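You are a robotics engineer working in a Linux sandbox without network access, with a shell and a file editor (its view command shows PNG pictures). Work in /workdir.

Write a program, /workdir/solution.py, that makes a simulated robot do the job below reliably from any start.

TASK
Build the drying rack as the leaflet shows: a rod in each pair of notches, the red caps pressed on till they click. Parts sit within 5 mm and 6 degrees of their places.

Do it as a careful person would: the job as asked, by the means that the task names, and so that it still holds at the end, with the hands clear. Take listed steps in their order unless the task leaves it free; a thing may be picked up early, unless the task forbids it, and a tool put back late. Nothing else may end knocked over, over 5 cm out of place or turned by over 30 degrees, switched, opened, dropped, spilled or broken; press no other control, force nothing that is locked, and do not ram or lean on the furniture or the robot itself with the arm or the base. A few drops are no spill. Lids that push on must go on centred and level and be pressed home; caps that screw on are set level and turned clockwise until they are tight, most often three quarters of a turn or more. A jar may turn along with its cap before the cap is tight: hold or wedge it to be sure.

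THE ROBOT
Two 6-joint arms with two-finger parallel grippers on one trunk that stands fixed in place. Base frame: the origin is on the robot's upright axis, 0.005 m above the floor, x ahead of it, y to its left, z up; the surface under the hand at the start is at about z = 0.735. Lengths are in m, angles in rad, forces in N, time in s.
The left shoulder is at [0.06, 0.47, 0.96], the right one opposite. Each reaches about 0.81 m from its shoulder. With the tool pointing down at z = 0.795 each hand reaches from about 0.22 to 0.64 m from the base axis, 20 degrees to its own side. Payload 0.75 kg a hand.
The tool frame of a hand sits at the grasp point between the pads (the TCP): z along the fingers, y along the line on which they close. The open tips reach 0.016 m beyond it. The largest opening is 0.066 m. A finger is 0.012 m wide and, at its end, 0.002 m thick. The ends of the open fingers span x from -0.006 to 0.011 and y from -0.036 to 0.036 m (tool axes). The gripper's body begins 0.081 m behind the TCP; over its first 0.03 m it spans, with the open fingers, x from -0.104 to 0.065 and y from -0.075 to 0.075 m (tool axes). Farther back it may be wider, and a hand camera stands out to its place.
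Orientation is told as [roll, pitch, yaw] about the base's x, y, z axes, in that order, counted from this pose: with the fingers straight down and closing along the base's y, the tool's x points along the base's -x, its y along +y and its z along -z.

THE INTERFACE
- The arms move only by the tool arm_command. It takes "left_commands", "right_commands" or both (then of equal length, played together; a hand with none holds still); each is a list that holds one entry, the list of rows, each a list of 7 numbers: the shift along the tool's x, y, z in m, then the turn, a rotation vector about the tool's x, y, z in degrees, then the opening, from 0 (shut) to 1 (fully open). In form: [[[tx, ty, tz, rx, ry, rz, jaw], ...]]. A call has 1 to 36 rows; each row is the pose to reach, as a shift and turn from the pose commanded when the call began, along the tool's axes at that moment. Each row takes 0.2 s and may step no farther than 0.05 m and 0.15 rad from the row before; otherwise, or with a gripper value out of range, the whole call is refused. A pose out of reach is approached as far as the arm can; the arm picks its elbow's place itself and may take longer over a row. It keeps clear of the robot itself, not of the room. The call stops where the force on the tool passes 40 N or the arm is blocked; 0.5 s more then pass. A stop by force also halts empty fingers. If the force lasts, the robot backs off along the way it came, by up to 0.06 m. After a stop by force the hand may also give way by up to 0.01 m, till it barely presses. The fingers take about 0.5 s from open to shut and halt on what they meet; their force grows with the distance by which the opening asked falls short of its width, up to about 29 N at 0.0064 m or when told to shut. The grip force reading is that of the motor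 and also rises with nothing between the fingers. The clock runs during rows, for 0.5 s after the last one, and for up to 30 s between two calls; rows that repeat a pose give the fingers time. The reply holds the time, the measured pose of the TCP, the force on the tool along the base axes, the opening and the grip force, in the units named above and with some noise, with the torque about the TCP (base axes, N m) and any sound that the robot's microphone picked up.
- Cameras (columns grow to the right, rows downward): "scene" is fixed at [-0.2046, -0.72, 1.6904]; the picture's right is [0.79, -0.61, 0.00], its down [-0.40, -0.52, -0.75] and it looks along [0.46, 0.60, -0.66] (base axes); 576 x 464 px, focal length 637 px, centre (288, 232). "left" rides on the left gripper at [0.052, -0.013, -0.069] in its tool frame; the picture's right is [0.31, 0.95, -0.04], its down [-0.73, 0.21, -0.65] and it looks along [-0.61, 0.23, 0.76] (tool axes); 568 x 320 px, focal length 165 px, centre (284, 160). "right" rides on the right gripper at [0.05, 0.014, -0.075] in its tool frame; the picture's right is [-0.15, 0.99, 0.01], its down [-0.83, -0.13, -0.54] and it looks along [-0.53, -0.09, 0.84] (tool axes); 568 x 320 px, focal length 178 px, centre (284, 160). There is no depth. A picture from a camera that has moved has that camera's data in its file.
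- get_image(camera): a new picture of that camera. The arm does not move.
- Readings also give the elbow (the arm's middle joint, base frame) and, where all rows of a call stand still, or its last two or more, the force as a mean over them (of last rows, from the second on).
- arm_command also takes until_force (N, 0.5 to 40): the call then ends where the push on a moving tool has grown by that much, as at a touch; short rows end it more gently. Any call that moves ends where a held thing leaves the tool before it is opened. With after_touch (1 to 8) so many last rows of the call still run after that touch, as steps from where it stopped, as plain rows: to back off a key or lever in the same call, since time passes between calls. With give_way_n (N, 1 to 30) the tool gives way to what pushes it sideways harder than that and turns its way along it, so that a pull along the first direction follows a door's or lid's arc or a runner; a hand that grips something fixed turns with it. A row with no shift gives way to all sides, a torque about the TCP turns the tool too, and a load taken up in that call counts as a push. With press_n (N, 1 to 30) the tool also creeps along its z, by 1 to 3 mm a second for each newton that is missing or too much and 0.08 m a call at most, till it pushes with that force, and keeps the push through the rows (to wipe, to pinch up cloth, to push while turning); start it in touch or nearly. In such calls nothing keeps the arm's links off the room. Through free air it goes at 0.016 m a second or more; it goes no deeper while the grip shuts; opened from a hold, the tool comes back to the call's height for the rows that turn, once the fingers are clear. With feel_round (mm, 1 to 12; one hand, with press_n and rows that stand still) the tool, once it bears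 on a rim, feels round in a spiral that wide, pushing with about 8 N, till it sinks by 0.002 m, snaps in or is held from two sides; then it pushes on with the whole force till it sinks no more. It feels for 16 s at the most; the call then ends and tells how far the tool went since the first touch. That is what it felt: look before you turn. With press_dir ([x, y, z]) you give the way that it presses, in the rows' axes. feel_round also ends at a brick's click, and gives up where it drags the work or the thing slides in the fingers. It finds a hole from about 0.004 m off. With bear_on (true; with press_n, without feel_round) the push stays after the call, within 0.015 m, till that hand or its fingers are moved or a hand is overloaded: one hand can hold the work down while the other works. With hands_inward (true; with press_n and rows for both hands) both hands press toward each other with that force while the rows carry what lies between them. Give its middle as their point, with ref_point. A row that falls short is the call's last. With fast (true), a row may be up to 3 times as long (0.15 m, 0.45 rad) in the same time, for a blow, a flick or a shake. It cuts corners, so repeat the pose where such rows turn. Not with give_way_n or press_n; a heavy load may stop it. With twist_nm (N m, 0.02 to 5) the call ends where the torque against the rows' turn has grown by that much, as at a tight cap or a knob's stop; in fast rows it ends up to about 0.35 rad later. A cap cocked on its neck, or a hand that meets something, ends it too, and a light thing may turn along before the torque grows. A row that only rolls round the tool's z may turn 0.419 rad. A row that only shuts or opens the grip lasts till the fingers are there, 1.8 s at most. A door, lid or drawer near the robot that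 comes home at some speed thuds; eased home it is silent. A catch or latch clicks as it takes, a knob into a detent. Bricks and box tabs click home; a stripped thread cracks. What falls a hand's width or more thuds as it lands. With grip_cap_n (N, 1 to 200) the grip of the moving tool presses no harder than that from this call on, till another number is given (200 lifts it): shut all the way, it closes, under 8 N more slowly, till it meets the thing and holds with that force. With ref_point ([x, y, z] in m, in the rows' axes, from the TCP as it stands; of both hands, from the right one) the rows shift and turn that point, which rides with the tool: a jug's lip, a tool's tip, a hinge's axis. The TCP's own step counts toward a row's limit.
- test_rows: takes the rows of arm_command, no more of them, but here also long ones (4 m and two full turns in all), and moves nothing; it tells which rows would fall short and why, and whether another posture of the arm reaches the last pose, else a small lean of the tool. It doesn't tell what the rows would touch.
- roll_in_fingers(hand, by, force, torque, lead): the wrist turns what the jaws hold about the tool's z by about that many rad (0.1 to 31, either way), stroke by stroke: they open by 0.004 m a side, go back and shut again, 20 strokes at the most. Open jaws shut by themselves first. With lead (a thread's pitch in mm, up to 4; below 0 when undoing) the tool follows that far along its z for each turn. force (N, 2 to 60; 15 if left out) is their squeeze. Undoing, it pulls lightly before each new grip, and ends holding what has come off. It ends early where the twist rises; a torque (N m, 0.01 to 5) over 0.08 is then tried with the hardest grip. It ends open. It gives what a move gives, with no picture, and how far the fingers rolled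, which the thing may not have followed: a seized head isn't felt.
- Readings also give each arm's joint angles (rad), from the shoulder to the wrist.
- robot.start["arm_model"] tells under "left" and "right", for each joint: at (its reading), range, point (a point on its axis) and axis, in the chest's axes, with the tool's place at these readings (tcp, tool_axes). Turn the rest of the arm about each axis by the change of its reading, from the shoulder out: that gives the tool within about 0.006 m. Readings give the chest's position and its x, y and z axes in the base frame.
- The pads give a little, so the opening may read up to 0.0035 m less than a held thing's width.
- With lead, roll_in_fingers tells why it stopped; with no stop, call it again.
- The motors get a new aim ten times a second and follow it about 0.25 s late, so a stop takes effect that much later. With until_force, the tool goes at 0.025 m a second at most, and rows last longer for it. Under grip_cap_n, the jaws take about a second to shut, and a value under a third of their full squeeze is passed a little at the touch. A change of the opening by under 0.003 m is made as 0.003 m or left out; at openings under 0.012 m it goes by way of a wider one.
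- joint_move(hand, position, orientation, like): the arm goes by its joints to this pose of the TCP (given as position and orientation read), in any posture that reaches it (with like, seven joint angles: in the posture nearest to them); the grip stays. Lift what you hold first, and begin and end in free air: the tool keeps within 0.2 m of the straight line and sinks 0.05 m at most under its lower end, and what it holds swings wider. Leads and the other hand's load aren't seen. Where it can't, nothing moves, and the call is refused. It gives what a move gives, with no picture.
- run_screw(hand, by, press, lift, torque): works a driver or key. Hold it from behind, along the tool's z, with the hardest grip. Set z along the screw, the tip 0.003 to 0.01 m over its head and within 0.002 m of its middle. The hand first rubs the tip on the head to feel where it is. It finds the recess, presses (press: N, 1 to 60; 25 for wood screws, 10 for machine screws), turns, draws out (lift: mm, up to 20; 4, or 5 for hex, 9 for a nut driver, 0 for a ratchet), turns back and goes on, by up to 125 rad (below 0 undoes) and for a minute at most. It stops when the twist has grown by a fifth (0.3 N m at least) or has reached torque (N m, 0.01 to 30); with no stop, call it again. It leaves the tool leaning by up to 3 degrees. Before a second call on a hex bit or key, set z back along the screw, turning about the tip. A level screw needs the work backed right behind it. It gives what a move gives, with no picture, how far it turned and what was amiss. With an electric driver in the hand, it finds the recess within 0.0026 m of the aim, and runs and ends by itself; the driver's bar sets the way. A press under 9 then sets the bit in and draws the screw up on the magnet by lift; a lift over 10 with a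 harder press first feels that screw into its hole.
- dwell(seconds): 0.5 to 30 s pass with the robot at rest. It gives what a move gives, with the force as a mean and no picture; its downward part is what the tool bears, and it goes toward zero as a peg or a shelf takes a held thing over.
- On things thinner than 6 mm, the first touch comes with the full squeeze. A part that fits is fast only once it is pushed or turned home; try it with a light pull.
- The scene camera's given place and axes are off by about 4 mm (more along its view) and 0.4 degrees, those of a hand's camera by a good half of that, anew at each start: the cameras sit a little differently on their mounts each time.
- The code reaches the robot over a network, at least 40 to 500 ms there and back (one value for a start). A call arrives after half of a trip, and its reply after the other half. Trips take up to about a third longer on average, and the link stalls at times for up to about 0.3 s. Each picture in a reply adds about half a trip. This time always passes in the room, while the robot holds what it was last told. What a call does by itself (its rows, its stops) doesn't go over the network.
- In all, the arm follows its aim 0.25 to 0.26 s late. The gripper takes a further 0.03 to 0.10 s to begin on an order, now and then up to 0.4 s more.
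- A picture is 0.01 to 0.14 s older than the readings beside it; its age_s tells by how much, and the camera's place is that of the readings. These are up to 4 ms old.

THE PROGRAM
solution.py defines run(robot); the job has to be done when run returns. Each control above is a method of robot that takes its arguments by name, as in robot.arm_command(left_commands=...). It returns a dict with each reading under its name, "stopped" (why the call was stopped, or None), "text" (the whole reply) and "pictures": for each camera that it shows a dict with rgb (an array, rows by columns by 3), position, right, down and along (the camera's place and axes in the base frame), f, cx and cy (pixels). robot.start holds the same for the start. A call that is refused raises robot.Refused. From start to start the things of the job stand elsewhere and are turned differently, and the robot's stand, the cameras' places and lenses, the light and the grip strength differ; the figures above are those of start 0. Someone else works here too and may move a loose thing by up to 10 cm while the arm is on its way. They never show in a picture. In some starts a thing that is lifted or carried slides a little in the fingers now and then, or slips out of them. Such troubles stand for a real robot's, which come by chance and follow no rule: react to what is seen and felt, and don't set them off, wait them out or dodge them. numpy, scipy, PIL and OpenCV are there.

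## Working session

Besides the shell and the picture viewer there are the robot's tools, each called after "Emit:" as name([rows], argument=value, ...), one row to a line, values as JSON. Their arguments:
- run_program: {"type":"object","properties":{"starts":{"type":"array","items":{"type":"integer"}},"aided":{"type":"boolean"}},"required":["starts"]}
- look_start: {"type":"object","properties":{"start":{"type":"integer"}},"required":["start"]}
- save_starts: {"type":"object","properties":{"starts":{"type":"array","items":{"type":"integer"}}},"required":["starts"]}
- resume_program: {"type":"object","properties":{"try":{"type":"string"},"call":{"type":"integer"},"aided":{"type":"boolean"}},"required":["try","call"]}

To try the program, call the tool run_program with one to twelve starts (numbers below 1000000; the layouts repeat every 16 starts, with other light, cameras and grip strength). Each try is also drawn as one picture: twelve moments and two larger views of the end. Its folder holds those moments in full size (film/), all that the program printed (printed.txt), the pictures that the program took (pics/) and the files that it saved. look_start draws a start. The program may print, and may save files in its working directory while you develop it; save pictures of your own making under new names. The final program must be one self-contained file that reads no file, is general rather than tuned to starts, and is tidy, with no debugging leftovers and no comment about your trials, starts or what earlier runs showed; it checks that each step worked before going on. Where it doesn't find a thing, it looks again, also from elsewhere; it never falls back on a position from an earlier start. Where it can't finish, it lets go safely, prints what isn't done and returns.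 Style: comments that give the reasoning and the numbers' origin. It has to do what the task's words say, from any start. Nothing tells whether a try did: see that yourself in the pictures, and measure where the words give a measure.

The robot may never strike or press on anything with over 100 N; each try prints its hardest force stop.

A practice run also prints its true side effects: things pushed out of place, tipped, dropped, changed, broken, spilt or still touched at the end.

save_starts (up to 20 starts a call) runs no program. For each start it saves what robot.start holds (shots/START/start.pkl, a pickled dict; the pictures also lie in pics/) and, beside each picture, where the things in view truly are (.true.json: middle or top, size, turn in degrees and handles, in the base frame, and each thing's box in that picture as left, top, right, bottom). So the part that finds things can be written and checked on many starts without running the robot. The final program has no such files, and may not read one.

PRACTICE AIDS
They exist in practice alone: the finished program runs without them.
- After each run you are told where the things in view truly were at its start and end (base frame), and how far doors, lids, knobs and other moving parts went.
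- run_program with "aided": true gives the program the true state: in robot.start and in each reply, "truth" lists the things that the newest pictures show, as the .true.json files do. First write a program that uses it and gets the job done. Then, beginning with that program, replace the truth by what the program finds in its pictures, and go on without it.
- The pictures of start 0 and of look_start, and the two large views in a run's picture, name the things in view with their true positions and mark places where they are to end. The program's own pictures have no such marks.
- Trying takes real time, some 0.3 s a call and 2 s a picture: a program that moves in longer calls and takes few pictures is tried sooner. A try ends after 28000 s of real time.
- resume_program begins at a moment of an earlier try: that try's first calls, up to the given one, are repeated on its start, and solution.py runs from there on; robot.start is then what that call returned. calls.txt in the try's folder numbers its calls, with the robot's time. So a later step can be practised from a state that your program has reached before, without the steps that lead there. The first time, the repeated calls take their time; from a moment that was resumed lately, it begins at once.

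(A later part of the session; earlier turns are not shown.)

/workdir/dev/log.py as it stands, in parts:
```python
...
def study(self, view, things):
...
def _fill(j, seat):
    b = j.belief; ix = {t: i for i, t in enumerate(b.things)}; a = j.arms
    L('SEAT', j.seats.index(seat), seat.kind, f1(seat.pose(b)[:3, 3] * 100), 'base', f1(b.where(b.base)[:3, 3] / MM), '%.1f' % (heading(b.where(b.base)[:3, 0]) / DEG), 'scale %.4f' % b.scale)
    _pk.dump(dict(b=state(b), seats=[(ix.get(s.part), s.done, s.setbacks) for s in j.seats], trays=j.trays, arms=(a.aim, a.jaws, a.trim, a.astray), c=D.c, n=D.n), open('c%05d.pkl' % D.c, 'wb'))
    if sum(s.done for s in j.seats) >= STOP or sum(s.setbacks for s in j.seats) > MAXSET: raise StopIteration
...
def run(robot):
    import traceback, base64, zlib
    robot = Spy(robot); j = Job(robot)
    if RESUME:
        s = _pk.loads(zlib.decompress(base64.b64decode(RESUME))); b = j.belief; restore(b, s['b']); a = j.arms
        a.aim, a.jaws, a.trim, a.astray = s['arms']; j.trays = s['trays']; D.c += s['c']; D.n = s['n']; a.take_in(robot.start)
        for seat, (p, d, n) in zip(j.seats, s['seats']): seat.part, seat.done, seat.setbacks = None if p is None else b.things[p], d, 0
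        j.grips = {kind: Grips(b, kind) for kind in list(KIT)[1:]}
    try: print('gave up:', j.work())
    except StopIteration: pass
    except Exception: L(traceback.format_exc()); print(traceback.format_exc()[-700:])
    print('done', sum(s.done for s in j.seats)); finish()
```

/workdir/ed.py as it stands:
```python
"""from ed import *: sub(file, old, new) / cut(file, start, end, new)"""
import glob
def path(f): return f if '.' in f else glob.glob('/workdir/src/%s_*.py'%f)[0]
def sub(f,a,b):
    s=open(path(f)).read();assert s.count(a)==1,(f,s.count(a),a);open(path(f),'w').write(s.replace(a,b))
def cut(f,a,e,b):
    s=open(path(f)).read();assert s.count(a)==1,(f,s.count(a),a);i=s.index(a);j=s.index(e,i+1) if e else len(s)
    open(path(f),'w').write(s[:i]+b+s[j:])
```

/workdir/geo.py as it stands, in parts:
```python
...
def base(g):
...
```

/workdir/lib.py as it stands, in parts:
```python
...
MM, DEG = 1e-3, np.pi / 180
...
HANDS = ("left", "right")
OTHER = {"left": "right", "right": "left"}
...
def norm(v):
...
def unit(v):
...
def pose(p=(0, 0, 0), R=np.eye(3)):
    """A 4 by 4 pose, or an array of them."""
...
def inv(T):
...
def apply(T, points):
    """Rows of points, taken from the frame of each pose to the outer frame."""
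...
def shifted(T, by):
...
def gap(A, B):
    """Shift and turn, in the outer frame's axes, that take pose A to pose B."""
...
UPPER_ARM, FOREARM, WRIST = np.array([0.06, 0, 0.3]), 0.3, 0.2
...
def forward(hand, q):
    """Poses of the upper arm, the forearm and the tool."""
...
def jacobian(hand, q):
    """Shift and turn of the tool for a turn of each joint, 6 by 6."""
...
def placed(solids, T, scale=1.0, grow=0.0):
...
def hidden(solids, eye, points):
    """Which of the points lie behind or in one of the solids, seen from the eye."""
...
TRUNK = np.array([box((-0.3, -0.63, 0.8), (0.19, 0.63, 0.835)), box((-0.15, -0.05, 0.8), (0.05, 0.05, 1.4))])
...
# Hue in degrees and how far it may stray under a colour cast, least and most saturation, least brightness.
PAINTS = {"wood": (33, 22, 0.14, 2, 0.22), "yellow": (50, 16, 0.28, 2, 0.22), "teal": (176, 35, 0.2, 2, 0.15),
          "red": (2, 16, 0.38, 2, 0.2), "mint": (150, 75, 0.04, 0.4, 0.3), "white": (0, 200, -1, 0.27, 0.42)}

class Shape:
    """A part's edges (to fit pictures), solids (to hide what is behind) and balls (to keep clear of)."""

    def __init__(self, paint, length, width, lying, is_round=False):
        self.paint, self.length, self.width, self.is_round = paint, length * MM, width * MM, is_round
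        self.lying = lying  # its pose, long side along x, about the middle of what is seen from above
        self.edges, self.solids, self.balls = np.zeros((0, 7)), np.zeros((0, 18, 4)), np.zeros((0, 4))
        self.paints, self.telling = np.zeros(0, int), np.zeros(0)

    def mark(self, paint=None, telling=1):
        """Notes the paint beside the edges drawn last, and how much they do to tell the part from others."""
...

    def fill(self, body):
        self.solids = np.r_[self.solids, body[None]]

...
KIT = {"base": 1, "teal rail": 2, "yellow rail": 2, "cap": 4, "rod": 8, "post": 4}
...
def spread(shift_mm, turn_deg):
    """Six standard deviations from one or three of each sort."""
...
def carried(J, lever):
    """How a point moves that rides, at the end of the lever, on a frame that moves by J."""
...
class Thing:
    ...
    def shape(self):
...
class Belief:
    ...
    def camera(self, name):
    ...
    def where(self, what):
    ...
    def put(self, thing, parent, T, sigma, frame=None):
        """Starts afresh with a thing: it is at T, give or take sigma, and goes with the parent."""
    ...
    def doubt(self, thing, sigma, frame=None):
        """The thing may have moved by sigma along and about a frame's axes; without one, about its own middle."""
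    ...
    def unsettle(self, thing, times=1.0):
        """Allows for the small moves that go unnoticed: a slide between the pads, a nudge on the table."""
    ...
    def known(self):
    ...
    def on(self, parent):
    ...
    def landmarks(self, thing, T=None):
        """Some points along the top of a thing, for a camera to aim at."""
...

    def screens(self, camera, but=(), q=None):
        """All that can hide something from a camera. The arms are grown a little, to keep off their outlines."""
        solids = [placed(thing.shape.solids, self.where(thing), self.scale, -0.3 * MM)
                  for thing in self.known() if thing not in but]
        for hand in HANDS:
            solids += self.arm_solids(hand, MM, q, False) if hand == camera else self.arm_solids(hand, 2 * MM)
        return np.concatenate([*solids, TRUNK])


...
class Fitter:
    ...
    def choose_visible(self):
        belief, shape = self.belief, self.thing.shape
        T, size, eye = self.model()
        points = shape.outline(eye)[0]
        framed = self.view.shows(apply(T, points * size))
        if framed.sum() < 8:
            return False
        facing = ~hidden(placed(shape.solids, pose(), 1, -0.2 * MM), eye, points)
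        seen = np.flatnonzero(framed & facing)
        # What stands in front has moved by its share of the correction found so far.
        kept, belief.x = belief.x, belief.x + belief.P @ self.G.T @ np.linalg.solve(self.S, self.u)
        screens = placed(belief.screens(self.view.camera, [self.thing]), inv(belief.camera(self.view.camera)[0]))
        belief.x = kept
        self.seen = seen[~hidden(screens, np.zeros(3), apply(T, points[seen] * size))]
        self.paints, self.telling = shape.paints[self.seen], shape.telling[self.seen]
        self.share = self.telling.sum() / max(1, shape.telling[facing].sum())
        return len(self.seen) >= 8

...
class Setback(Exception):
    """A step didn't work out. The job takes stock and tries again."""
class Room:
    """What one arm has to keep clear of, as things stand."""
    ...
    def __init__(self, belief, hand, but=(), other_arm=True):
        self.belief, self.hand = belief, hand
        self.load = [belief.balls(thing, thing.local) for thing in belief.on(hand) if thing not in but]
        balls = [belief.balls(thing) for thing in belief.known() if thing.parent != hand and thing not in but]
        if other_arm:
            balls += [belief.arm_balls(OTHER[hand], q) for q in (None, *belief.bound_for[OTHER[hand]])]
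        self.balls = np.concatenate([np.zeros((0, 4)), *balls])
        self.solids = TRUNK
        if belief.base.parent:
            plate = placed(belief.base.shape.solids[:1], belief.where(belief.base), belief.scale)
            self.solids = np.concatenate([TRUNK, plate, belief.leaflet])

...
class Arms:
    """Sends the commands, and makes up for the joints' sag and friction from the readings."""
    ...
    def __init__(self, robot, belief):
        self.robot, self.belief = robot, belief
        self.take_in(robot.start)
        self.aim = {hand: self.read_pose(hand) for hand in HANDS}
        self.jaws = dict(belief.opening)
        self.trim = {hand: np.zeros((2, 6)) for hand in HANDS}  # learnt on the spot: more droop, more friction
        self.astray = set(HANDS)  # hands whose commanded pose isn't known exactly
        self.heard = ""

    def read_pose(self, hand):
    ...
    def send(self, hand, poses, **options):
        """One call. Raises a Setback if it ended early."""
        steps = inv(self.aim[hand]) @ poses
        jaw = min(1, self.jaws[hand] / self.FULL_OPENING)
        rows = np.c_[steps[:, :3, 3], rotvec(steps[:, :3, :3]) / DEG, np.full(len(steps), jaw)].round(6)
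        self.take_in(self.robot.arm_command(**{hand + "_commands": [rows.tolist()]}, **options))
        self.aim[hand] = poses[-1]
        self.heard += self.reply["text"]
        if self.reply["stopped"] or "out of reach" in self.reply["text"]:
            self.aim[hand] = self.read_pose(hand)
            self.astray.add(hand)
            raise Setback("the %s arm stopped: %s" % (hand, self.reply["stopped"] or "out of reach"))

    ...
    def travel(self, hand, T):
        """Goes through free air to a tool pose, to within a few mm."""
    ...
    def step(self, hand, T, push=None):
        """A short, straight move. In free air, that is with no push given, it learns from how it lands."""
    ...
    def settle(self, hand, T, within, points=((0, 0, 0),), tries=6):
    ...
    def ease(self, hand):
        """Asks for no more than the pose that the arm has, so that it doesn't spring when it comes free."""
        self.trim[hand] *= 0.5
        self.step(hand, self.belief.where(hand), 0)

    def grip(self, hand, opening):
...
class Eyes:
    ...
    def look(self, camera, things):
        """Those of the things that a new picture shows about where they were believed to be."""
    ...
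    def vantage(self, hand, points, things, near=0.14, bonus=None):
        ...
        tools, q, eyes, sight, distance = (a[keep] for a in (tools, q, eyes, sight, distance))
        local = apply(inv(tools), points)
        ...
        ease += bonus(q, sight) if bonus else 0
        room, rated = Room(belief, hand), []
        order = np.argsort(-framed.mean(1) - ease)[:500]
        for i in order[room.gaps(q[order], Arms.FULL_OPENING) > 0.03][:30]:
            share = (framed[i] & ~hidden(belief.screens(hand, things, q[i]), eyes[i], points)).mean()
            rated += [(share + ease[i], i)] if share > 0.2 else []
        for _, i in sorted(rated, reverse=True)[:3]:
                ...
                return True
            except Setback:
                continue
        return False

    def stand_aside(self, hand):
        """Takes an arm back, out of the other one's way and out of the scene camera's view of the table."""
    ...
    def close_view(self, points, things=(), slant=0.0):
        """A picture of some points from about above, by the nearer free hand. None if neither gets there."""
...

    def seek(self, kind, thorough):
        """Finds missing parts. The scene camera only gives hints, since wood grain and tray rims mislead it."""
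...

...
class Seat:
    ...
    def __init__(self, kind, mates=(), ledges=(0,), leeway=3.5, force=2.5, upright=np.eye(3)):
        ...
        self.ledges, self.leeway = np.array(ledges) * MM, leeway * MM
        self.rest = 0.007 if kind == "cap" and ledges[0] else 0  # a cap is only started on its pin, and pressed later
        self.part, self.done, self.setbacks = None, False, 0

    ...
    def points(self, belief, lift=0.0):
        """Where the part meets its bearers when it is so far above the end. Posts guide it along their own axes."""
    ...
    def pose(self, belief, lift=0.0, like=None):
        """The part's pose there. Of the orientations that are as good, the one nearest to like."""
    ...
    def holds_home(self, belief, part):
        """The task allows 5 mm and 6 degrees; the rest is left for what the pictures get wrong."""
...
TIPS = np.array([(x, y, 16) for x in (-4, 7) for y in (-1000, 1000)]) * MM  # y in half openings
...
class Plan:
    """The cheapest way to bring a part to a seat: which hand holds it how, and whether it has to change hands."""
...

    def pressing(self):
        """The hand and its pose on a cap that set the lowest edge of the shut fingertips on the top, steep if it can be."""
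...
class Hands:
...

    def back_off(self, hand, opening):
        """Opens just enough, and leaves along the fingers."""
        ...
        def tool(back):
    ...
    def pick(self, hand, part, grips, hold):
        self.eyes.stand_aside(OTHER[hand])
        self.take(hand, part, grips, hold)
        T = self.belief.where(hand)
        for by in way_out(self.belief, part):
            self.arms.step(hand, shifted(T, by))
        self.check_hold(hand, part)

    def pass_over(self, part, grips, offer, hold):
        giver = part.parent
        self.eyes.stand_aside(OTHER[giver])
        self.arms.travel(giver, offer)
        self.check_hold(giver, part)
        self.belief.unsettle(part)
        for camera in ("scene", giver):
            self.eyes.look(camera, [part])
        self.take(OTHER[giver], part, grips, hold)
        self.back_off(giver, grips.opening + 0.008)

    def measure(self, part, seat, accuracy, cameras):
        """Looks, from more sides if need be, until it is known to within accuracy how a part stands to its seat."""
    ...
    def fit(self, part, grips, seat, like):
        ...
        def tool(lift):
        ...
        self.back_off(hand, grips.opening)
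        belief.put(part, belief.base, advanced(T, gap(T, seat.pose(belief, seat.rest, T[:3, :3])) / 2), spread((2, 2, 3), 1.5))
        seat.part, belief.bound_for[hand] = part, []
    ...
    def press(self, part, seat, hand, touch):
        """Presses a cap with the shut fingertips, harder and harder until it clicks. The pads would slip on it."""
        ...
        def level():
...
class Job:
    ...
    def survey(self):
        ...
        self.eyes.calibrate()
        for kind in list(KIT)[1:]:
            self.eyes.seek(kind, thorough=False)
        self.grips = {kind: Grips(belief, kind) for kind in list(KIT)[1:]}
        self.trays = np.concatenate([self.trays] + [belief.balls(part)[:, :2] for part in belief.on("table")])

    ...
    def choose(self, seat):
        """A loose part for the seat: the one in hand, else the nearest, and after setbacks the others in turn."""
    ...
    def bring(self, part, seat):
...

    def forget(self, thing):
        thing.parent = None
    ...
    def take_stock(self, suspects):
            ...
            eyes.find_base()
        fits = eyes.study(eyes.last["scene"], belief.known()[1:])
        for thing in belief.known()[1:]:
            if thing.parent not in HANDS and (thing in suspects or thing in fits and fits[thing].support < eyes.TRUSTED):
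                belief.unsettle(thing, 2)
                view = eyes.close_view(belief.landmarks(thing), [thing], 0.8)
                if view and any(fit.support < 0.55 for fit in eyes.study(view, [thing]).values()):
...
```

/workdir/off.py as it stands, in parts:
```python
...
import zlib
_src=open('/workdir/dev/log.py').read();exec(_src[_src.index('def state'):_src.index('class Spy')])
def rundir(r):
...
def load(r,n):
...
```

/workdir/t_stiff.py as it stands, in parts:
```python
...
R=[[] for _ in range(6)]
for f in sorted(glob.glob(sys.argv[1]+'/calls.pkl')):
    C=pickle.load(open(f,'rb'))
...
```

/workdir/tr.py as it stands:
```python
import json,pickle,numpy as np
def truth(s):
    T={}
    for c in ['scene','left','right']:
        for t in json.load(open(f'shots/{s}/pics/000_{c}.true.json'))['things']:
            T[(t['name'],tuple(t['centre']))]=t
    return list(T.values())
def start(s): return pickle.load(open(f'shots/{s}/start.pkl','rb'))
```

```bash
cd /workdir && export OMP_NUM_THREADS=1; ./lg 13 12 618 626 step; ./lg 13 12 677 685 step; python zv.py 13:3 12 150 3 188 188f 189 13:32 t1 217 t19 220 t2 219
```

```text
618 see v166 left  base0 .74/328(.2,0) rod15 .92/105(.2,.8)
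619 see v167 right  base0 .61/294(.1,.1) teal1 .62/413(.4,.4) teal2 .78/602(.6,.3) rod15 .67/511(.5,1.0)
619 measured rod15 h [.4 .8] aside 1.3 turn .2 sd [.5 .7 .7 .3 .4 .7]
624 see v168 left  base0 .63/388(.9,0) rod15 .77/251(5.6,1.0)
625 see v169 right  base0 .54/375(.2,0) teal1 .61/414(.3,.3) teal2 .79/570(.4,.3) rod15 .66/561(.8,.8)
626 see v170 scene  base0 .73/626(.2,0) teal1 .59/365(.3,.3) teal2 .62/147(.4,.1) rod15 .74/303(1.5,.1)
626 measured rod15 h [5.1 2.1] aside 1.0 turn .7 sd [.4 .5 .7 .3 .3 .7] 
626 SETBACK in fill the rod isn't home
626 STOCK
677 see v181 left  base0 .85/298(.1,0) rod15 .87/105(1.2,1.4)
678 see v182 right  base0 .89/448(.1,0) teal1 .72/508(.2,.5) teal2 .71/711(.5,.6) rod15 .71/690(1.0,1.3)
678 measured rod15 h [.9 -.5] aside .7 turn .3 sd [.4 .6 .5 .3 .4 .7]
683 see v183 left  base0 .58/388(.4,.1) rod15 .86/276(5.3,.5)
684 see v184 right  base0 .90/652(.2,0) teal1 .71/550(.2,.2) teal2 .72/710(.3,.5) rod15 .66/769(1.5,.4)
685 see v185 scene  base0 .73/594(.1,0) teal1 .61/375(.1,.3) teal2 .60/171(.1,.1) rod15 .71/298(.3,.1)
685 measured rod15 h [5.2 5.0] aside 1.4 turn 0 sd [.3 .5 .5 .3 .4 .8] 
685 SETBACK in fill the rod isn't home
685 STOCK
```

View /workdir/tmp/a.png

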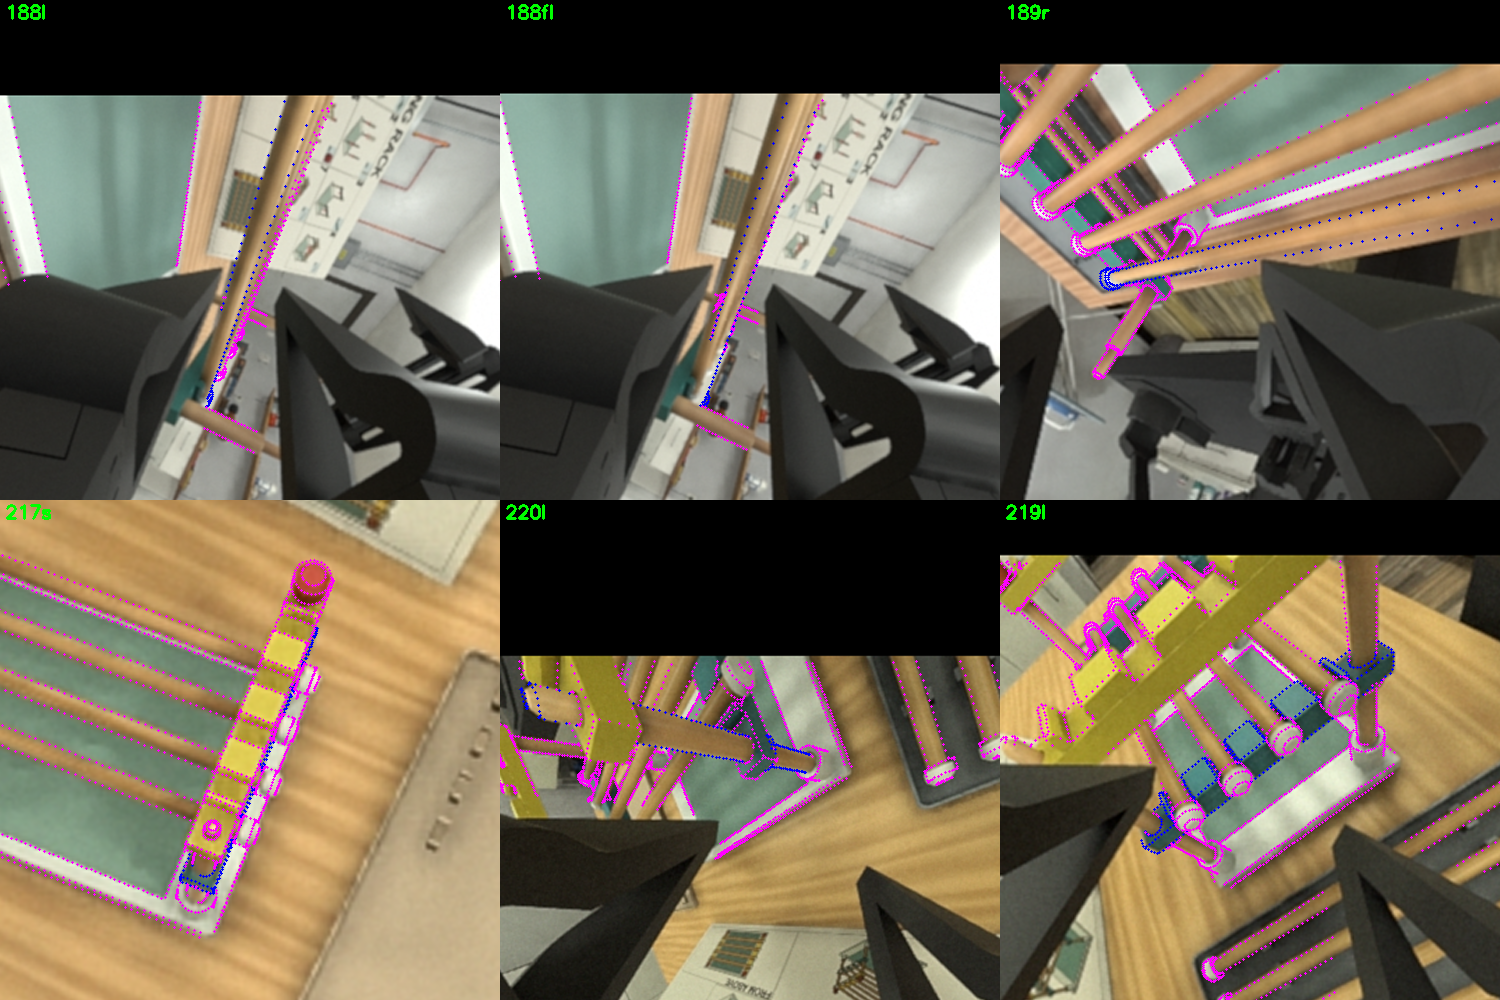

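```bash
cd /workdir && cat > t_joint.py <<'EOF'
from off import *
R=[]
for d in sorted(glob.glob('runs/'+sys.argv[1])):
    last={}
    for h,fn,n,cmd,rd_,trim,F,t,c,o in pickle.load(open(d+'/calls.pkl','rb')):
        if h in last and fn in('settle','pick','play','travel','back_off','g','line_up'): R.append((d,h,n,cmd,rd_,rd_-last[h][1],cmd-last[h][0],F,jacobian(h,rd_)))
        last[h]=cmd,rd_
R=[r for r in R if abs(r[7][2])<3.5]
E=np.array([r[3]-r[4] for r in R])/DEG;M=np.array([r[5] for r in R])/DEG;Q=np.array([r[4] for r in R]);J=np.array([r[8][2] for r in R]);N=np.array([r[2] for r in R]);A=np.array([r[0][-2:]+r[1][0] for r in R])
print(len(R))
def levers(h,q):
    u,f,t=forward(h,q);pts=[f[:3,3],t[:3,3]-WRIST*t[:3,2],t[:3,3],t[:3,3]+.1*t[:3,0]];Jq=jacobian(h,q)
    return np.array([carried(Jq,p-t[:3,3])[2] for p in pts])
LV=np.array([levers(r[1],r[4]) for r in R])
for k in range(6):
    for lo,hi in((.05,.3),(.3,1),(1,4),(4,999)):
        m=(abs(M[:,k])>lo)&(abs(M[:,k])<hi);s=np.sign(M[m,k]);o='q%d move %.2f-%g n%4d'%(k+1,lo,hi,m.sum())
        for X in (np.c_[J[m,k],s],np.c_[J[m,k],s,s*abs(J[m,k])],np.c_[LV[m][:,max(0,min(k-1,2)):,k],s,s*abs(J[m,k])]):
            w=np.linalg.lstsq(X,E[m,k],rcond=1e-4)[0];o+='  %s sd %.2f'%(w,(E[m,k]-X@w).std())
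        print(o)
for a in np.unique(A):
    o=a
    for k in range(6):
        m=(abs(M[:,k])>.4)&(A==a);X=np.c_[J[m,k],np.sign(M[m,k]),np.ones(m.sum())];w=np.linalg.lstsq(X,E[m,k],rcond=1e-4)[0];o+=' %s%.2f'%(w,(E[m,k]-X@w).std())
    print(o.replace(' 0.',' .').replace('-0.','-.'))
EOF
export OMP_NUM_THREADS=1; python t_joint.py '013*'
```

```text
1860
q1 move 0.05-0.3 n 229  [0.  0.1] sd 0.24  [0.  0.1 0. ] sd 0.24  [0.  0.  0.  0.  0.1 0. ] sd 0.24
q1 move 0.30-1 n  74  [0.   0.07] sd 0.17  [0.   0.07 0.  ] sd 0.17  [0.   0.   0.   0.   0.07 0.  ] sd 0.17
q1 move 1.00-4 n 209  [0.  0.1] sd 0.19  [0.  0.1 0. ] sd 0.19  [0.  0.  0.  0.  0.1 0. ] sd 0.19
q1 move 4.00-999 n 535  [0.   0.06] sd 0.18  [0.   0.06 0.  ] sd 0.18  [0.   0.   0.   0.   0.06 0.  ] sd 0.18
q2 move 0.05-0.3 n 308  [2.21 0.54] sd 0.74  [2.24 0.05 0.88] sd 0.73  [-5.56  7.4  -1.6  -0.35  0.42  0.12] sd 0.67
q2 move 0.30-1 n 277  [2.18 0.81] sd 0.54  [2.23 0.41 0.77] sd 0.54  [-6.06  6.41 -1.77  0.93  0.56  0.3 ] sd 0.47
q2 move 1.00-4 n 387  [2.2  0.79] sd 0.53  [2.2  0.49 0.57] sd 0.52  [-1.89  3.46 -0.92  0.87  0.54  0.45] sd 0.50
q2 move 4.00-999 n 588  [1.84 0.6 ] sd 0.60  [1.88 0.33 0.55] sd 0.60  [-1.36  2.15  0.72 -0.23  0.2   0.74] sd 0.59
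q3 move 0.05-0.3 n 407  [1.57 0.19] sd 0.61  [ 1.57  0.28 -0.28] sd 0.61  [ 0.48  1.4  -0.21  0.27 -0.25] sd 0.61
q3 move 0.30-1 n 316  [1.31 0.39] sd 0.59  [1.31 0.34 0.15] sd 0.59  [0.78 0.67 0.01 0.33 0.19] sd 0.59
q3 move 1.00-4 n 262  [1.25 0.45] sd 0.59  [1.26 0.35 0.32] sd 0.59  [ 1.72 -0.96  0.9   0.38  0.24] sd 0.58
q3 move 4.00-999 n 607  [1.23 0.4 ] sd 0.62  [1.22 0.37 0.1 ] sd 0.61  [ 0.51  0.85 -0.05  0.38  0.07] sd 0.61
q4 move 0.05-0.3 n 496  [3.86 0.01] sd 0.38  [3.84 0.   0.14] sd 0.38  [3.55 0.31 0.   0.14] sd 0.38
q4 move 0.30-1 n 331  [4.19 0.12] sd 0.46  [4.09 0.04 0.99] sd 0.46  [ 4.72 -0.63  0.04  1.01] sd 0.45
q4 move 1.00-4 n 197  [3.92 0.11] sd 0.41  [3.92 0.1  0.15] sd 0.41  [2.74 1.25 0.11 0.02] sd 0.42
q4 move 4.00-999 n 613  [2.73 0.24] sd 0.36  [2.5  0.21 0.55] sd 0.36  [2.43 0.07 0.21 0.56] sd 0.36
q5 move 0.05-0.3 n 389  [1.44 0.04] sd 0.36  [ 1.41 -0.    0.48] sd 0.36  [ 1.03  0.39 -0.    0.48] sd 0.36
q5 move 0.30-1 n 262  [0.95 0.12] sd 0.44  [ 1.1   0.18 -0.86] sd 0.43  [ 1.44 -0.37  0.17 -0.79] sd 0.43
q5 move 1.00-4 n 366  [1.69 0.21] sd 0.34  [ 1.97  0.28 -1.18] sd 0.33  [ 1.62  0.37  0.28 -1.21] sd 0.33
q5 move 4.00-999 n 623  [1.2  0.19] sd 0.36  [ 1.22  0.2  -0.22] sd 0.36  [ 1.26 -0.04  0.2  -0.23] sd 0.36
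q6 move 0.05-0.3 n 466  [0.   0.01] sd 0.32  [0.   0.01 0.  ] sd 0.32  [ 0.   -0.65  0.01  0.  ] sd 0.32
q6 move 0.30-1 n 421  [0.   0.05] sd 0.39  [0.   0.05 0.  ] sd 0.39  [ 0.   -1.29  0.04  0.  ] sd 0.38
q6 move 1.00-4 n 256  [0.  0.1] sd 0.38  [0.  0.1 0. ] sd 0.38  [ 0.   -1.33  0.1   0.  ] sd 0.38
q6 move 4.00-999 n 518  [0.   0.18] sd 0.37  [0.   0.18 0.  ] sd 0.37  [ 0.   -1.68  0.17  0.  ] sd 0.37
12l [0.   .03 .11]0.23 [ .58  .75 -.71]0.51 [4.52 .32 .4 ]0.52 [4.2  .2  .56]0.46 [-1.03  .06  .32]0.37 [ .    .04 -.02]0.35
12r [ .    .05 -.01]0.11 [ 1.76  .67 -.03]0.51 [-.09  .47 -.52]0.39 [2.91 .15 .  ]0.32 [ 1.53  .19 -.02]0.25 [ .    .12 -.04]0.35
32l [0.   .1  .02]0.15 [2.57 .62 .22]0.38 [-.36  .37 -.42]0.33 [ 2.83  .21 -.01]0.23 [ 1.64  .18 -.08]0.23 [0.   .12 .03]0.30
32r [ .    .09 -.06]0.13 [2.22 .63 .1 ]0.53 [-2.14  .42 -.93]0.42 [3.82 .15 .05]0.33 [ 2.75  .18 -.07]0.26 [ .    .22 -.16]0.40
t3l [ .    .05 -.  ]0.17 [ 1.63  .72 -.03]0.54 [2.47 .46 .26]0.53 [2.03 .2  .03]0.31 [ .32  .23 -.01]0.29 [ .    .08 -.11]0.38
t3r [ .    .1  -.07]0.21 [ 1.21  .67 -.67]0.66 [-.73  .42 -.27]0.55 [2.93 .16 .06]0.32 [ 2.61  .21 -.09]0.43 [ .    .13 -.05]0.42
```

```bash
cd /workdir && cat > t_drift.py <<'EOF'
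from off import *
for d in sorted(glob.glob('runs/'+sys.argv[1])):
  for H in HANDS:
    last=None;R=[]
    for h,fn,n,cmd,rd_,trim,F,t,c,o in pickle.load(open(d+'/calls.pkl','rb')):
        if h!=H: continue
        if last is not None and n>6:
            s=np.sign(rd_-last);q=cmd-Arms.DROOP*jacobian(h,rd_)[2]-Arms.FRICTION*s
            R.append(np.r_[c,gap(forward(h,q)[2],forward(h,rd_)[2])/spread(1,1)])
        last=rd_
    R=np.array(R);print(d,H)
    for a in np.array_split(R,5): print('  ',a.mean(0),a.std(0)[1:])
EOF
export OMP_NUM_THREADS=1; python t_drift.py '013*3*'
```

```text
runs/013_start3 left
   [77.   -0.5  -0.33  1.94 -0.17 -0.03  0.01] [1.65 1.65 4.97 0.45 0.5  0.22]
   [272.75  -0.73  -0.07  -0.09  -0.08  -0.     0.01] [1.45 1.57 6.02 0.44 0.51 0.12]
   [563.9   -0.86   0.48   4.11  -0.21  -0.19   0.02] [1.17 1.86 6.33 0.43 0.48 0.22]
   [846.35  -1.34   0.58   3.03  -0.23  -0.2   -0.02] [1.9  1.02 6.39 0.59 0.47 0.17]
   [1105.55   -1.25    0.59    2.07   -0.05   -0.18   -0.02] [1.31 2.17 5.04 0.44 0.43 0.15]
runs/013_start3 right
   [66.09  0.34  0.76  2.36  0.17 -0.1  -0.  ] [1.85 1.82 5.38 0.52 0.5  0.18]
   [244.41  -0.04   0.91   0.61   0.02   0.12   0.01] [1.57 1.06 4.37 0.24 0.46 0.21]
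   [488.82   0.57   0.91   2.71   0.06  -0.17   0.08] [2.24 1.33 5.89 0.26 0.72 0.22]
   [858.27   0.43   1.26   2.75   0.12  -0.15   0.15] [1.72 1.3  5.4  0.37 0.61 0.24]
   [1153.24    2.27    0.37   -1.57    0.01    0.18   -0.09] [3.42 8.22 9.03 0.57 0.83 0.76]
runs/013_start32 left
   [22.18  0.24  0.04  1.01  0.04 -0.18  0.02] [1.34 0.51 3.94 0.21 0.59 0.23]
   [175.27  -0.13  -0.45   0.7   -0.07  -0.16  -0.06] [1.24 1.23 3.05 0.49 0.36 0.14]
   [424.27   0.35  -0.23   1.42   0.26  -0.27  -0.05] [1.99 1.61 4.34 0.44 0.61 0.24]
   [631.64  -0.63  -0.29   2.05  -0.21   0.04  -0.05] [1.2  1.04 3.85 0.5  0.37 0.13]
   [754.64  -0.05  -0.52   0.04   0.04   0.16   0.02] [1.84 1.36 7.98 0.7  0.71 0.24]
runs/013_start32 right
   [115.33   0.55   0.53   2.73   0.13  -0.18  -0.05] [2.28 1.18 5.8  0.36 0.56 0.17]
   [475.22  -0.19   0.76   2.26   0.14  -0.09  -0.04] [0.98 0.93 6.6  0.56 0.47 0.19]
   [750.58  -0.25   0.8    1.69   0.12  -0.04  -0.09] [1.67 1.2  6.4  0.47 0.47 0.17]
   [846.19  -0.42   0.79   0.81   0.01  -0.04  -0.13] [1.38 1.46 5.86 0.41 0.4  0.19]
   [901.23  -0.32   1.07   2.41   0.11  -0.21  -0.03] [1.17 1.16 6.42 0.56 0.55 0.19]
```

```bash
cd /workdir && cat > e1.py <<'EOF'
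from ed import *
cut('c','''PAINTS = {''','''

class Shape''','''PAINTS = {"wood": (33, 22, 0.14, 2, 0.1), "yellow": (49, 19, 0.28, 2, 0.1), "teal": (172, 38, 0.17, 2, 0.07),
          "red": (5, 22, 0.38, 2, 0.04), "mint": (150, 80, 0.04, 0.42, 0.2), "white": (0, 200, -1, 0.33, 0.33)}
''')
sub('e','''        screens = placed(belief.screens(self.view.camera, [self.thing]), inv(belief.camera(self.view.camera)[0]))
        belief.x = kept
        self.seen = seen[~hidden(screens, np.zeros(3), apply(T, points[seen] * size))]
''','''        C = belief.camera(self.view.camera)[0]
        rays = apply(C @ T, points[seen] * size) - C[:3, 3]
        lost = hidden(belief.screens(self.view.camera, [self.thing]), C[:3, 3], C[:3, 3] + rays)
        # An outline doesn't show against a part of the same paint.
        alike = [other for other in belief.known() if other is not self.thing and other.shape.paint == shape.paint]
        lost |= hidden(belief.solids(alike), C[:3, 3], C[:3, 3] + 4 * rays)
        belief.x, self.seen = kept, seen[~lost]
''')
sub('d','''    def screens(self''','''    def solids(self, things):
        return np.concatenate([TRUNK[:0]] + [placed(thing.shape.solids, self.where(thing), self.scale, -0.3 * MM)
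                                             for thing in things])

    def screens(self''')
sub('d','''        solids = [placed(thing.shape.solids, self.where(thing), self.scale, -0.3 * MM)
                  for thing in self.known() if thing not in but]
''','''        solids = [self.solids(thing for thing in self.known() if thing not in but)]
''')
sub('f','''            plate = placed(belief.base.shape.solids[:1], belief.where(belief.base), belief.scale)
            self.solids = np.concatenate([TRUNK, plate, belief.leaflet])''','''            self.solids = np.concatenate([TRUNK, belief.solids([belief.base])[:1], belief.leaflet])''')
sub('f','''        self.trim[hand] *= 0.5
''','')
sub('f','''        self.heard = ""
''','''        self.clicks = 0
''')
sub('f','''        self.heard += self.reply["text"]
''','''        self.clicks += any(sound in self.reply["text"].partition("heard")[2] for sound in ("click", "snap"))
''')
sub('j','''        except Setback:
            self.back_off(hand, grips.opening)''','''        except Setback:
            arms.trim[hand] *= 0.3  # what was learnt against an obstacle is wrong
            self.back_off(hand, grips.opening)''')
sub('g','''            share = (framed[i] & ~hidden(belief.screens(hand, things, q[i]), eyes[i], points)).mean()
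''','''            # Wooden parts show best against the base or, seen from the side, against the room.
            plain = hidden(plate, eyes[i], 8 * points - 7 * eyes[i]) | (unit(points - eyes[i])[:, 2] > -0.4)
            shown = framed[i] & ~hidden(belief.screens(hand, things, q[i]), eyes[i], points)
            share = np.mean(shown * (0.8 + 0.2 * plain))
''')
sub('g','''        room, rated = Room(belief, hand), []
''','''        room, rated = Room(belief, hand), []
        plate = belief.solids(thing for thing in belief.known() if thing is belief.base)[:1]
''')
sub('h','''self.rest = 0.007 if''','''self.rest = 0.0055 if''')
sub('h','''        return heights.max() < (1.6 if self.kind == "cap" else 2.8) * MM and heights.min() > -5 * MM \\
            and aside < 3.6 * MM and turn < (8 if self.kind == "cap" else 3.5) * DEG''','''        return -5 * MM < heights.min() and heights.max() < 3 * MM and aside < 3.6 * MM and turn < 5 * DEG''')
cut('j','''        belief.put(part, belief.base, advanced''','''    def press''','''        # Let go of, it settles; which way round it lies makes no difference from here on.
        slide = (T[:3, 3] - seat.pose(belief)[:3, 3]) * (0.5, 0.5, 0)
        belief.put(part, belief.base, shifted(seat.pose(belief, 0.3 * seat.rest), slide), spread(0.8, 0.3))
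        seat.part, belief.bound_for[hand] = part, []

''')
cut('j','''        self.eyes.stand_aside(OTHER[hand])
        arms.travel(hand, tool(seat.pose(belief, seat.hover)[2, 3]))''',None,'''        self.eyes.stand_aside(OTHER[hand])
        arms.travel(hand, tool(seat.pose(belief, seat.hover)[2, 3]))
        for _ in range(2):
            if part not in self.eyes.look(hand, [belief.base, part]):
                raise Setback("the cap isn't on its post", part)
            arms.grip(hand, 0)
            arms.settle(hand, tool(belief.where(part)[2, 3] + 0.006), 1.5 * MM, [TIPS.mean(0)], 3)
        clicks = arms.clicks
        for push in (0, 1, 2, 4, 8, 13, 18, 22, 25, 27, 29):  # the task tells of 5 to 25 N; the arm stops at 40
            arms.step(hand, tool(level() - 2.5 * MM), push)
            if arms.clicks > clicks or norm(arms.reply[hand + "_wrist_force"]) > 35 \\
                    or level() < seat.pose(belief)[2, 3] - 0.005:
                break
        arms.ease(hand)
        arms.step(hand, tool(level() + 0.035), 0)
        arms.grip(hand, Arms.FULL_OPENING)
        belief.doubt(part, spread((0.5, 0.5, 1.5), 0.5))
''')
cut('k','''    def fill(self''','''    def forget''','''    def is_home(self, seat):
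        """Whether the pictures show a part in its seat. One that seems not to be is given a second look."""
        for cameras in ((*HANDS, "scene"), ()):
            self.hands.measure(seat.part, seat, 1.2 * MM, cameras)
            if seat.holds_home(self.belief, seat.part):
                return True
            self.belief.unsettle(seat.part, 2)
        return False

    def fill(self, seat):
        if not seat.part:
            self.bring(self.choose(seat), seat)
        caps_on = sum(other.done for other in self.seats if other.rest)
        if seat.rest and self.arms.clicks <= caps_on:
            self.hands.press(seat.part, seat, *Plan(self.belief, self.grips["cap"], seat.part, seat).pressing())
        if not self.is_home(seat):
            seat.part = None
            raise Setback("the %s isn't home" % seat.kind)
        if seat.rest and self.arms.clicks <= caps_on:
            raise Setback("the cap didn't click")
        seat.done = True

''')
cut('k','''        fits = eyes.study(eyes.last["scene"], belief.known()[1:])''','''        for kind in list(KIT)[1:]:
            eyes.seek(kind, thorough=False)

    def work''','''        fits = eyes.study(eyes.last["scene"], belief.known()[1:])
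        for thing in {*suspects, *(thing for thing, fit in fits.items() if fit.share > 0.5 and fit.support < 0.35)}:
            if thing.is_known and thing.parent not in HANDS and not eyes.confirm(thing):
                self.forget(thing)
''')
sub('g','''    def seek(self''','''    def confirm(self, thing):
        """Whether any of up to three close pictures shows a thing about where it is believed to be."""
        self.belief.unsettle(thing)
        for _ in range(3):
            view = self.close_view(self.belief.landmarks(thing), [thing], 0.8)
            fit = view and self.study(view, dict.fromkeys([self.belief.base, thing])).get(thing)
            if fit and fit.support > 0.5 and (fit.weakest > 0.25 or thing.parent != "table"):
                return True
        return False

    def seek(self''')
sub('dev/log.py',"arms=(a.aim, a.jaws, a.trim, a.astray),","arms=(a.aim, a.jaws, a.trim, a.astray), clicks=a.clicks,")
sub('dev/log.py',"j.trays = s['trays'];","j.trays = s['trays']; a.clicks = s.get('clicks', 0);")
EOF
python e1.py; cat t_find2.py | head -30; ./lg 13 3 30 70 travel | cut -c1-150
```

```text
from off import *
def err(b,t,s):
    tr=[x for x in truth(s%16) if t.kind.split()[-1] in x['name']]
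    return min([norm(b.middle(t)[:2]-x['centre'][:2]) for x in tr]+[9])*1e3
for s in (32,33,34,37,42,40):
  for n in map(int,sys.argv[1:]):
    b,v=load('8:%d'%s,n);o=''
    t=time.time();find(b,v,'post',.3,0);F=[x for x in b.known() if x.kind=='post']
    print(s,n,'%.1fs '%(time.time()-t)+' '.join('%.2f/%.2f(%d,%+d)'%(f.support,f.share,err(b,x,s),np.sign(f.pose[1,2])) for f,x in [(Fitter(b,v,x).run(),x) for x in F] if f))
30 see v11 right  base0 .53/1316(3.7,.6)
34 see v12 right  base0 .81/1264(2.0,.4)
37 see v13 right  base0 .93/1360(.8,.2)
39 see v1 scene  base0 .86/1250(0,0)
39 see v2 left  base0 .88/1344(.8,.2)
39 see v3 left  base0 .80/1382(1.8,.2)
39 see v4 left  base0 .74/1357(.9,.1)
39 see v5 left  base0 .62/1403(1.3,.3)
39 see v6 left  base0 .69/1341(.7,.2)
39 see v7 left  base0 .67/1399(.1,.2)
39 see v8 right  base0 .95/1365(.5,.3)
39 see v9 right  base0 .95/1128(1.6,.3)
39 see v10 right  base0 .89/1456(2.1,.2)
39 see v11 right  base0 .57/1318(1.8,.3)
39 see v12 right  base0 .82/1266(2.5,.3)
39 see v13 right  base0 .93/1368(.9,.2)
39 see v14 scene  base0 .89/901(0,0)
41 see v15 right 
43 see v16 right  teal1 .72/522(1.5,.4) teal2 .59/564(1.5,.5)
45 see v17 right  teal2 .84/26(.7,.1) yell4 .86/343(.8,.3)
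45 SEEK cap False missing 1
47 see v18 right 
50 see v19 left 
53 see v20 right 
56 see v21 left  rod10 .79/206(.7,.2) rod11 .85/554(2.8,.3)
58 see v22 left  base0 .90/899(1.7,.2)
62 see v23 right  teal1 .69/730(1.5,.6) teal2 .77/810(1.4,.8)
64 see v24 right  teal1 .74/741(.4,.1) teal2 .74/644(.4,0) yell3 .76/905(.5,.7) yell4 .70/695(.5,.4) cap6 .79/118(5.7,0) post18 .78/614(.6,.1)
66 see v25 right  teal1 .69/603(1.6,.3) teal2 .74/671(1.4,.4) post17 .80/516(1.4,.3) post18 .67/284(1.4,.3) post19 .62/307(1.5,.2)
68 see v26 right  teal1 .63/599(1.5,.2) yell3 .85/1547(1.5,.5) yell4 .81/1081(1.4,.2) cap5 .87/184(1.5,.2)
70 see v27 right  teal1 .70/473(.9,.3) teal2 .78/817(.8,.3) post17 .78/273(.7,.2) post18 .78/290(.7,.2) post19 .78/323(.8,.2)
70 SEEK post False missing 1
70 SEAT 1 post [58.6 2.4 76.1] base [483.5 -97.6 744.0] -97.0 scale 1.0605
70 TAKE right post19 at[ 0  0 57] z[ .9 -.  -.4] x[-.4 -.  -.9] toolz [0 .4 -.9]
```

```bash
cd /workdir && ls && wc -l src/*.py dev/*.py && cat build.py && cat ed.py && cat lg
```

```text
build.py
col.py
dev
e1.py
ed.py
exp1.py
exp2.py
exp3.py
exp4.py
exp5.py
explib.py
fake.py
fit1.py
fit2.py
fit3.py
fit4.py
fit5.py
geo.py
grip.py
lg
lib.py
mont.py
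off.py
ov.py
pics
runs
shots
show.py
solution.py
src
src_old
st.py
start0
t1.py
t_cal.py
t_cap.py
t_close.py
t_drift.py
t_find.py
t_find2.py
t_hue.py
t_joint.py
t_plan.py
t_servo.py
t_shape.py
t_sight.py
t_stiff.py
t_top.py
tmp
tr.py
zoom.py
zv.py
    86 src/a_math.py
   131 src/b_arm.py
   160 src/c_parts.py
   221 src/d_belief.py
   268 src/e_vision.py
   227 src/f_motion.py
   207 src/g_looking.py
    73 src/h_seats.py
   188 src/i_plan.py
   194 src/j_hands.py
   159 src/k_job.py
    20 dev/jit.py
   110 dev/log.py
    24 dev/survey.py
  2068 total
"""build.py            -> final file
build.py dev [STOP=n] [MAXSET=n] [resume=RUN:START:CALL] [extra.py]"""
import sys,glob,base64,zlib
def source(dev,last='y'):
    fs=sorted(glob.glob('/workdir/src/[a-%s]_*.py'%last))
    s=''.join(open(f).read() for f in fs)
    for d in dev:
        if d.startswith('resume='):
            r,st,c=d[7:].split(':');f=glob.glob('/workdir/runs/%03d_start%s*/c%05d.pkl'%(int(r),st,int(c)))[0]
            s+='\nRESUME=%r\n'%base64.b64encode(zlib.compress(open(f,'rb').read()))
        elif '=' in d: s+='\n'+d+'\n'
        else: s+='\n\n'+open('/workdir/'+('dev/log.py' if d=='dev' else d)).read()
    return s
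if __name__=='__main__':
    s=source(sys.argv[1:],'z');compile(s,'solution.py','exec')
    open('/workdir/solution.py','w').write(s)
"""from ed import *: sub(file, old, new) / cut(file, start, end, new)"""
import glob
def path(f): return f if '.' in f else glob.glob('/workdir/src/%s_*.py'%f)[0]
def sub(f,a,b):
    s=open(path(f)).read();assert s.count(a)==1,(f,s.count(a),a);open(path(f),'w').write(s.replace(a,b))
def cut(f,a,e,b):
    s=open(path(f)).read();assert s.count(a)==1,(f,s.count(a),a);i=s.index(a);j=s.index(e,i+1) if e else len(s)
    open(path(f),'w').write(s[:i]+b+s[j:])
#!/bin/bash
# lg RUN START from to [pattern to drop]
awk -v a=$3 -v b=$4 '{c=substr($0,2,4)+0} c>=a&&c<=b' $(printf 'runs/%03d_start%s/log.txt' $1 $2) | grep -vE "${5:-XXXX}" | sed 's/^\[ *\([0-9]*\) *[0-9]*\] */\1 /; s/ at\[.*x\[[^]]*\]$//; s/-0\.0\b/0/g; s/\b0\.0\b/0/g; s/\b0\././g; s/\(left\|right\) joints allow[^|]*|\?//' | cut -c1-170
```

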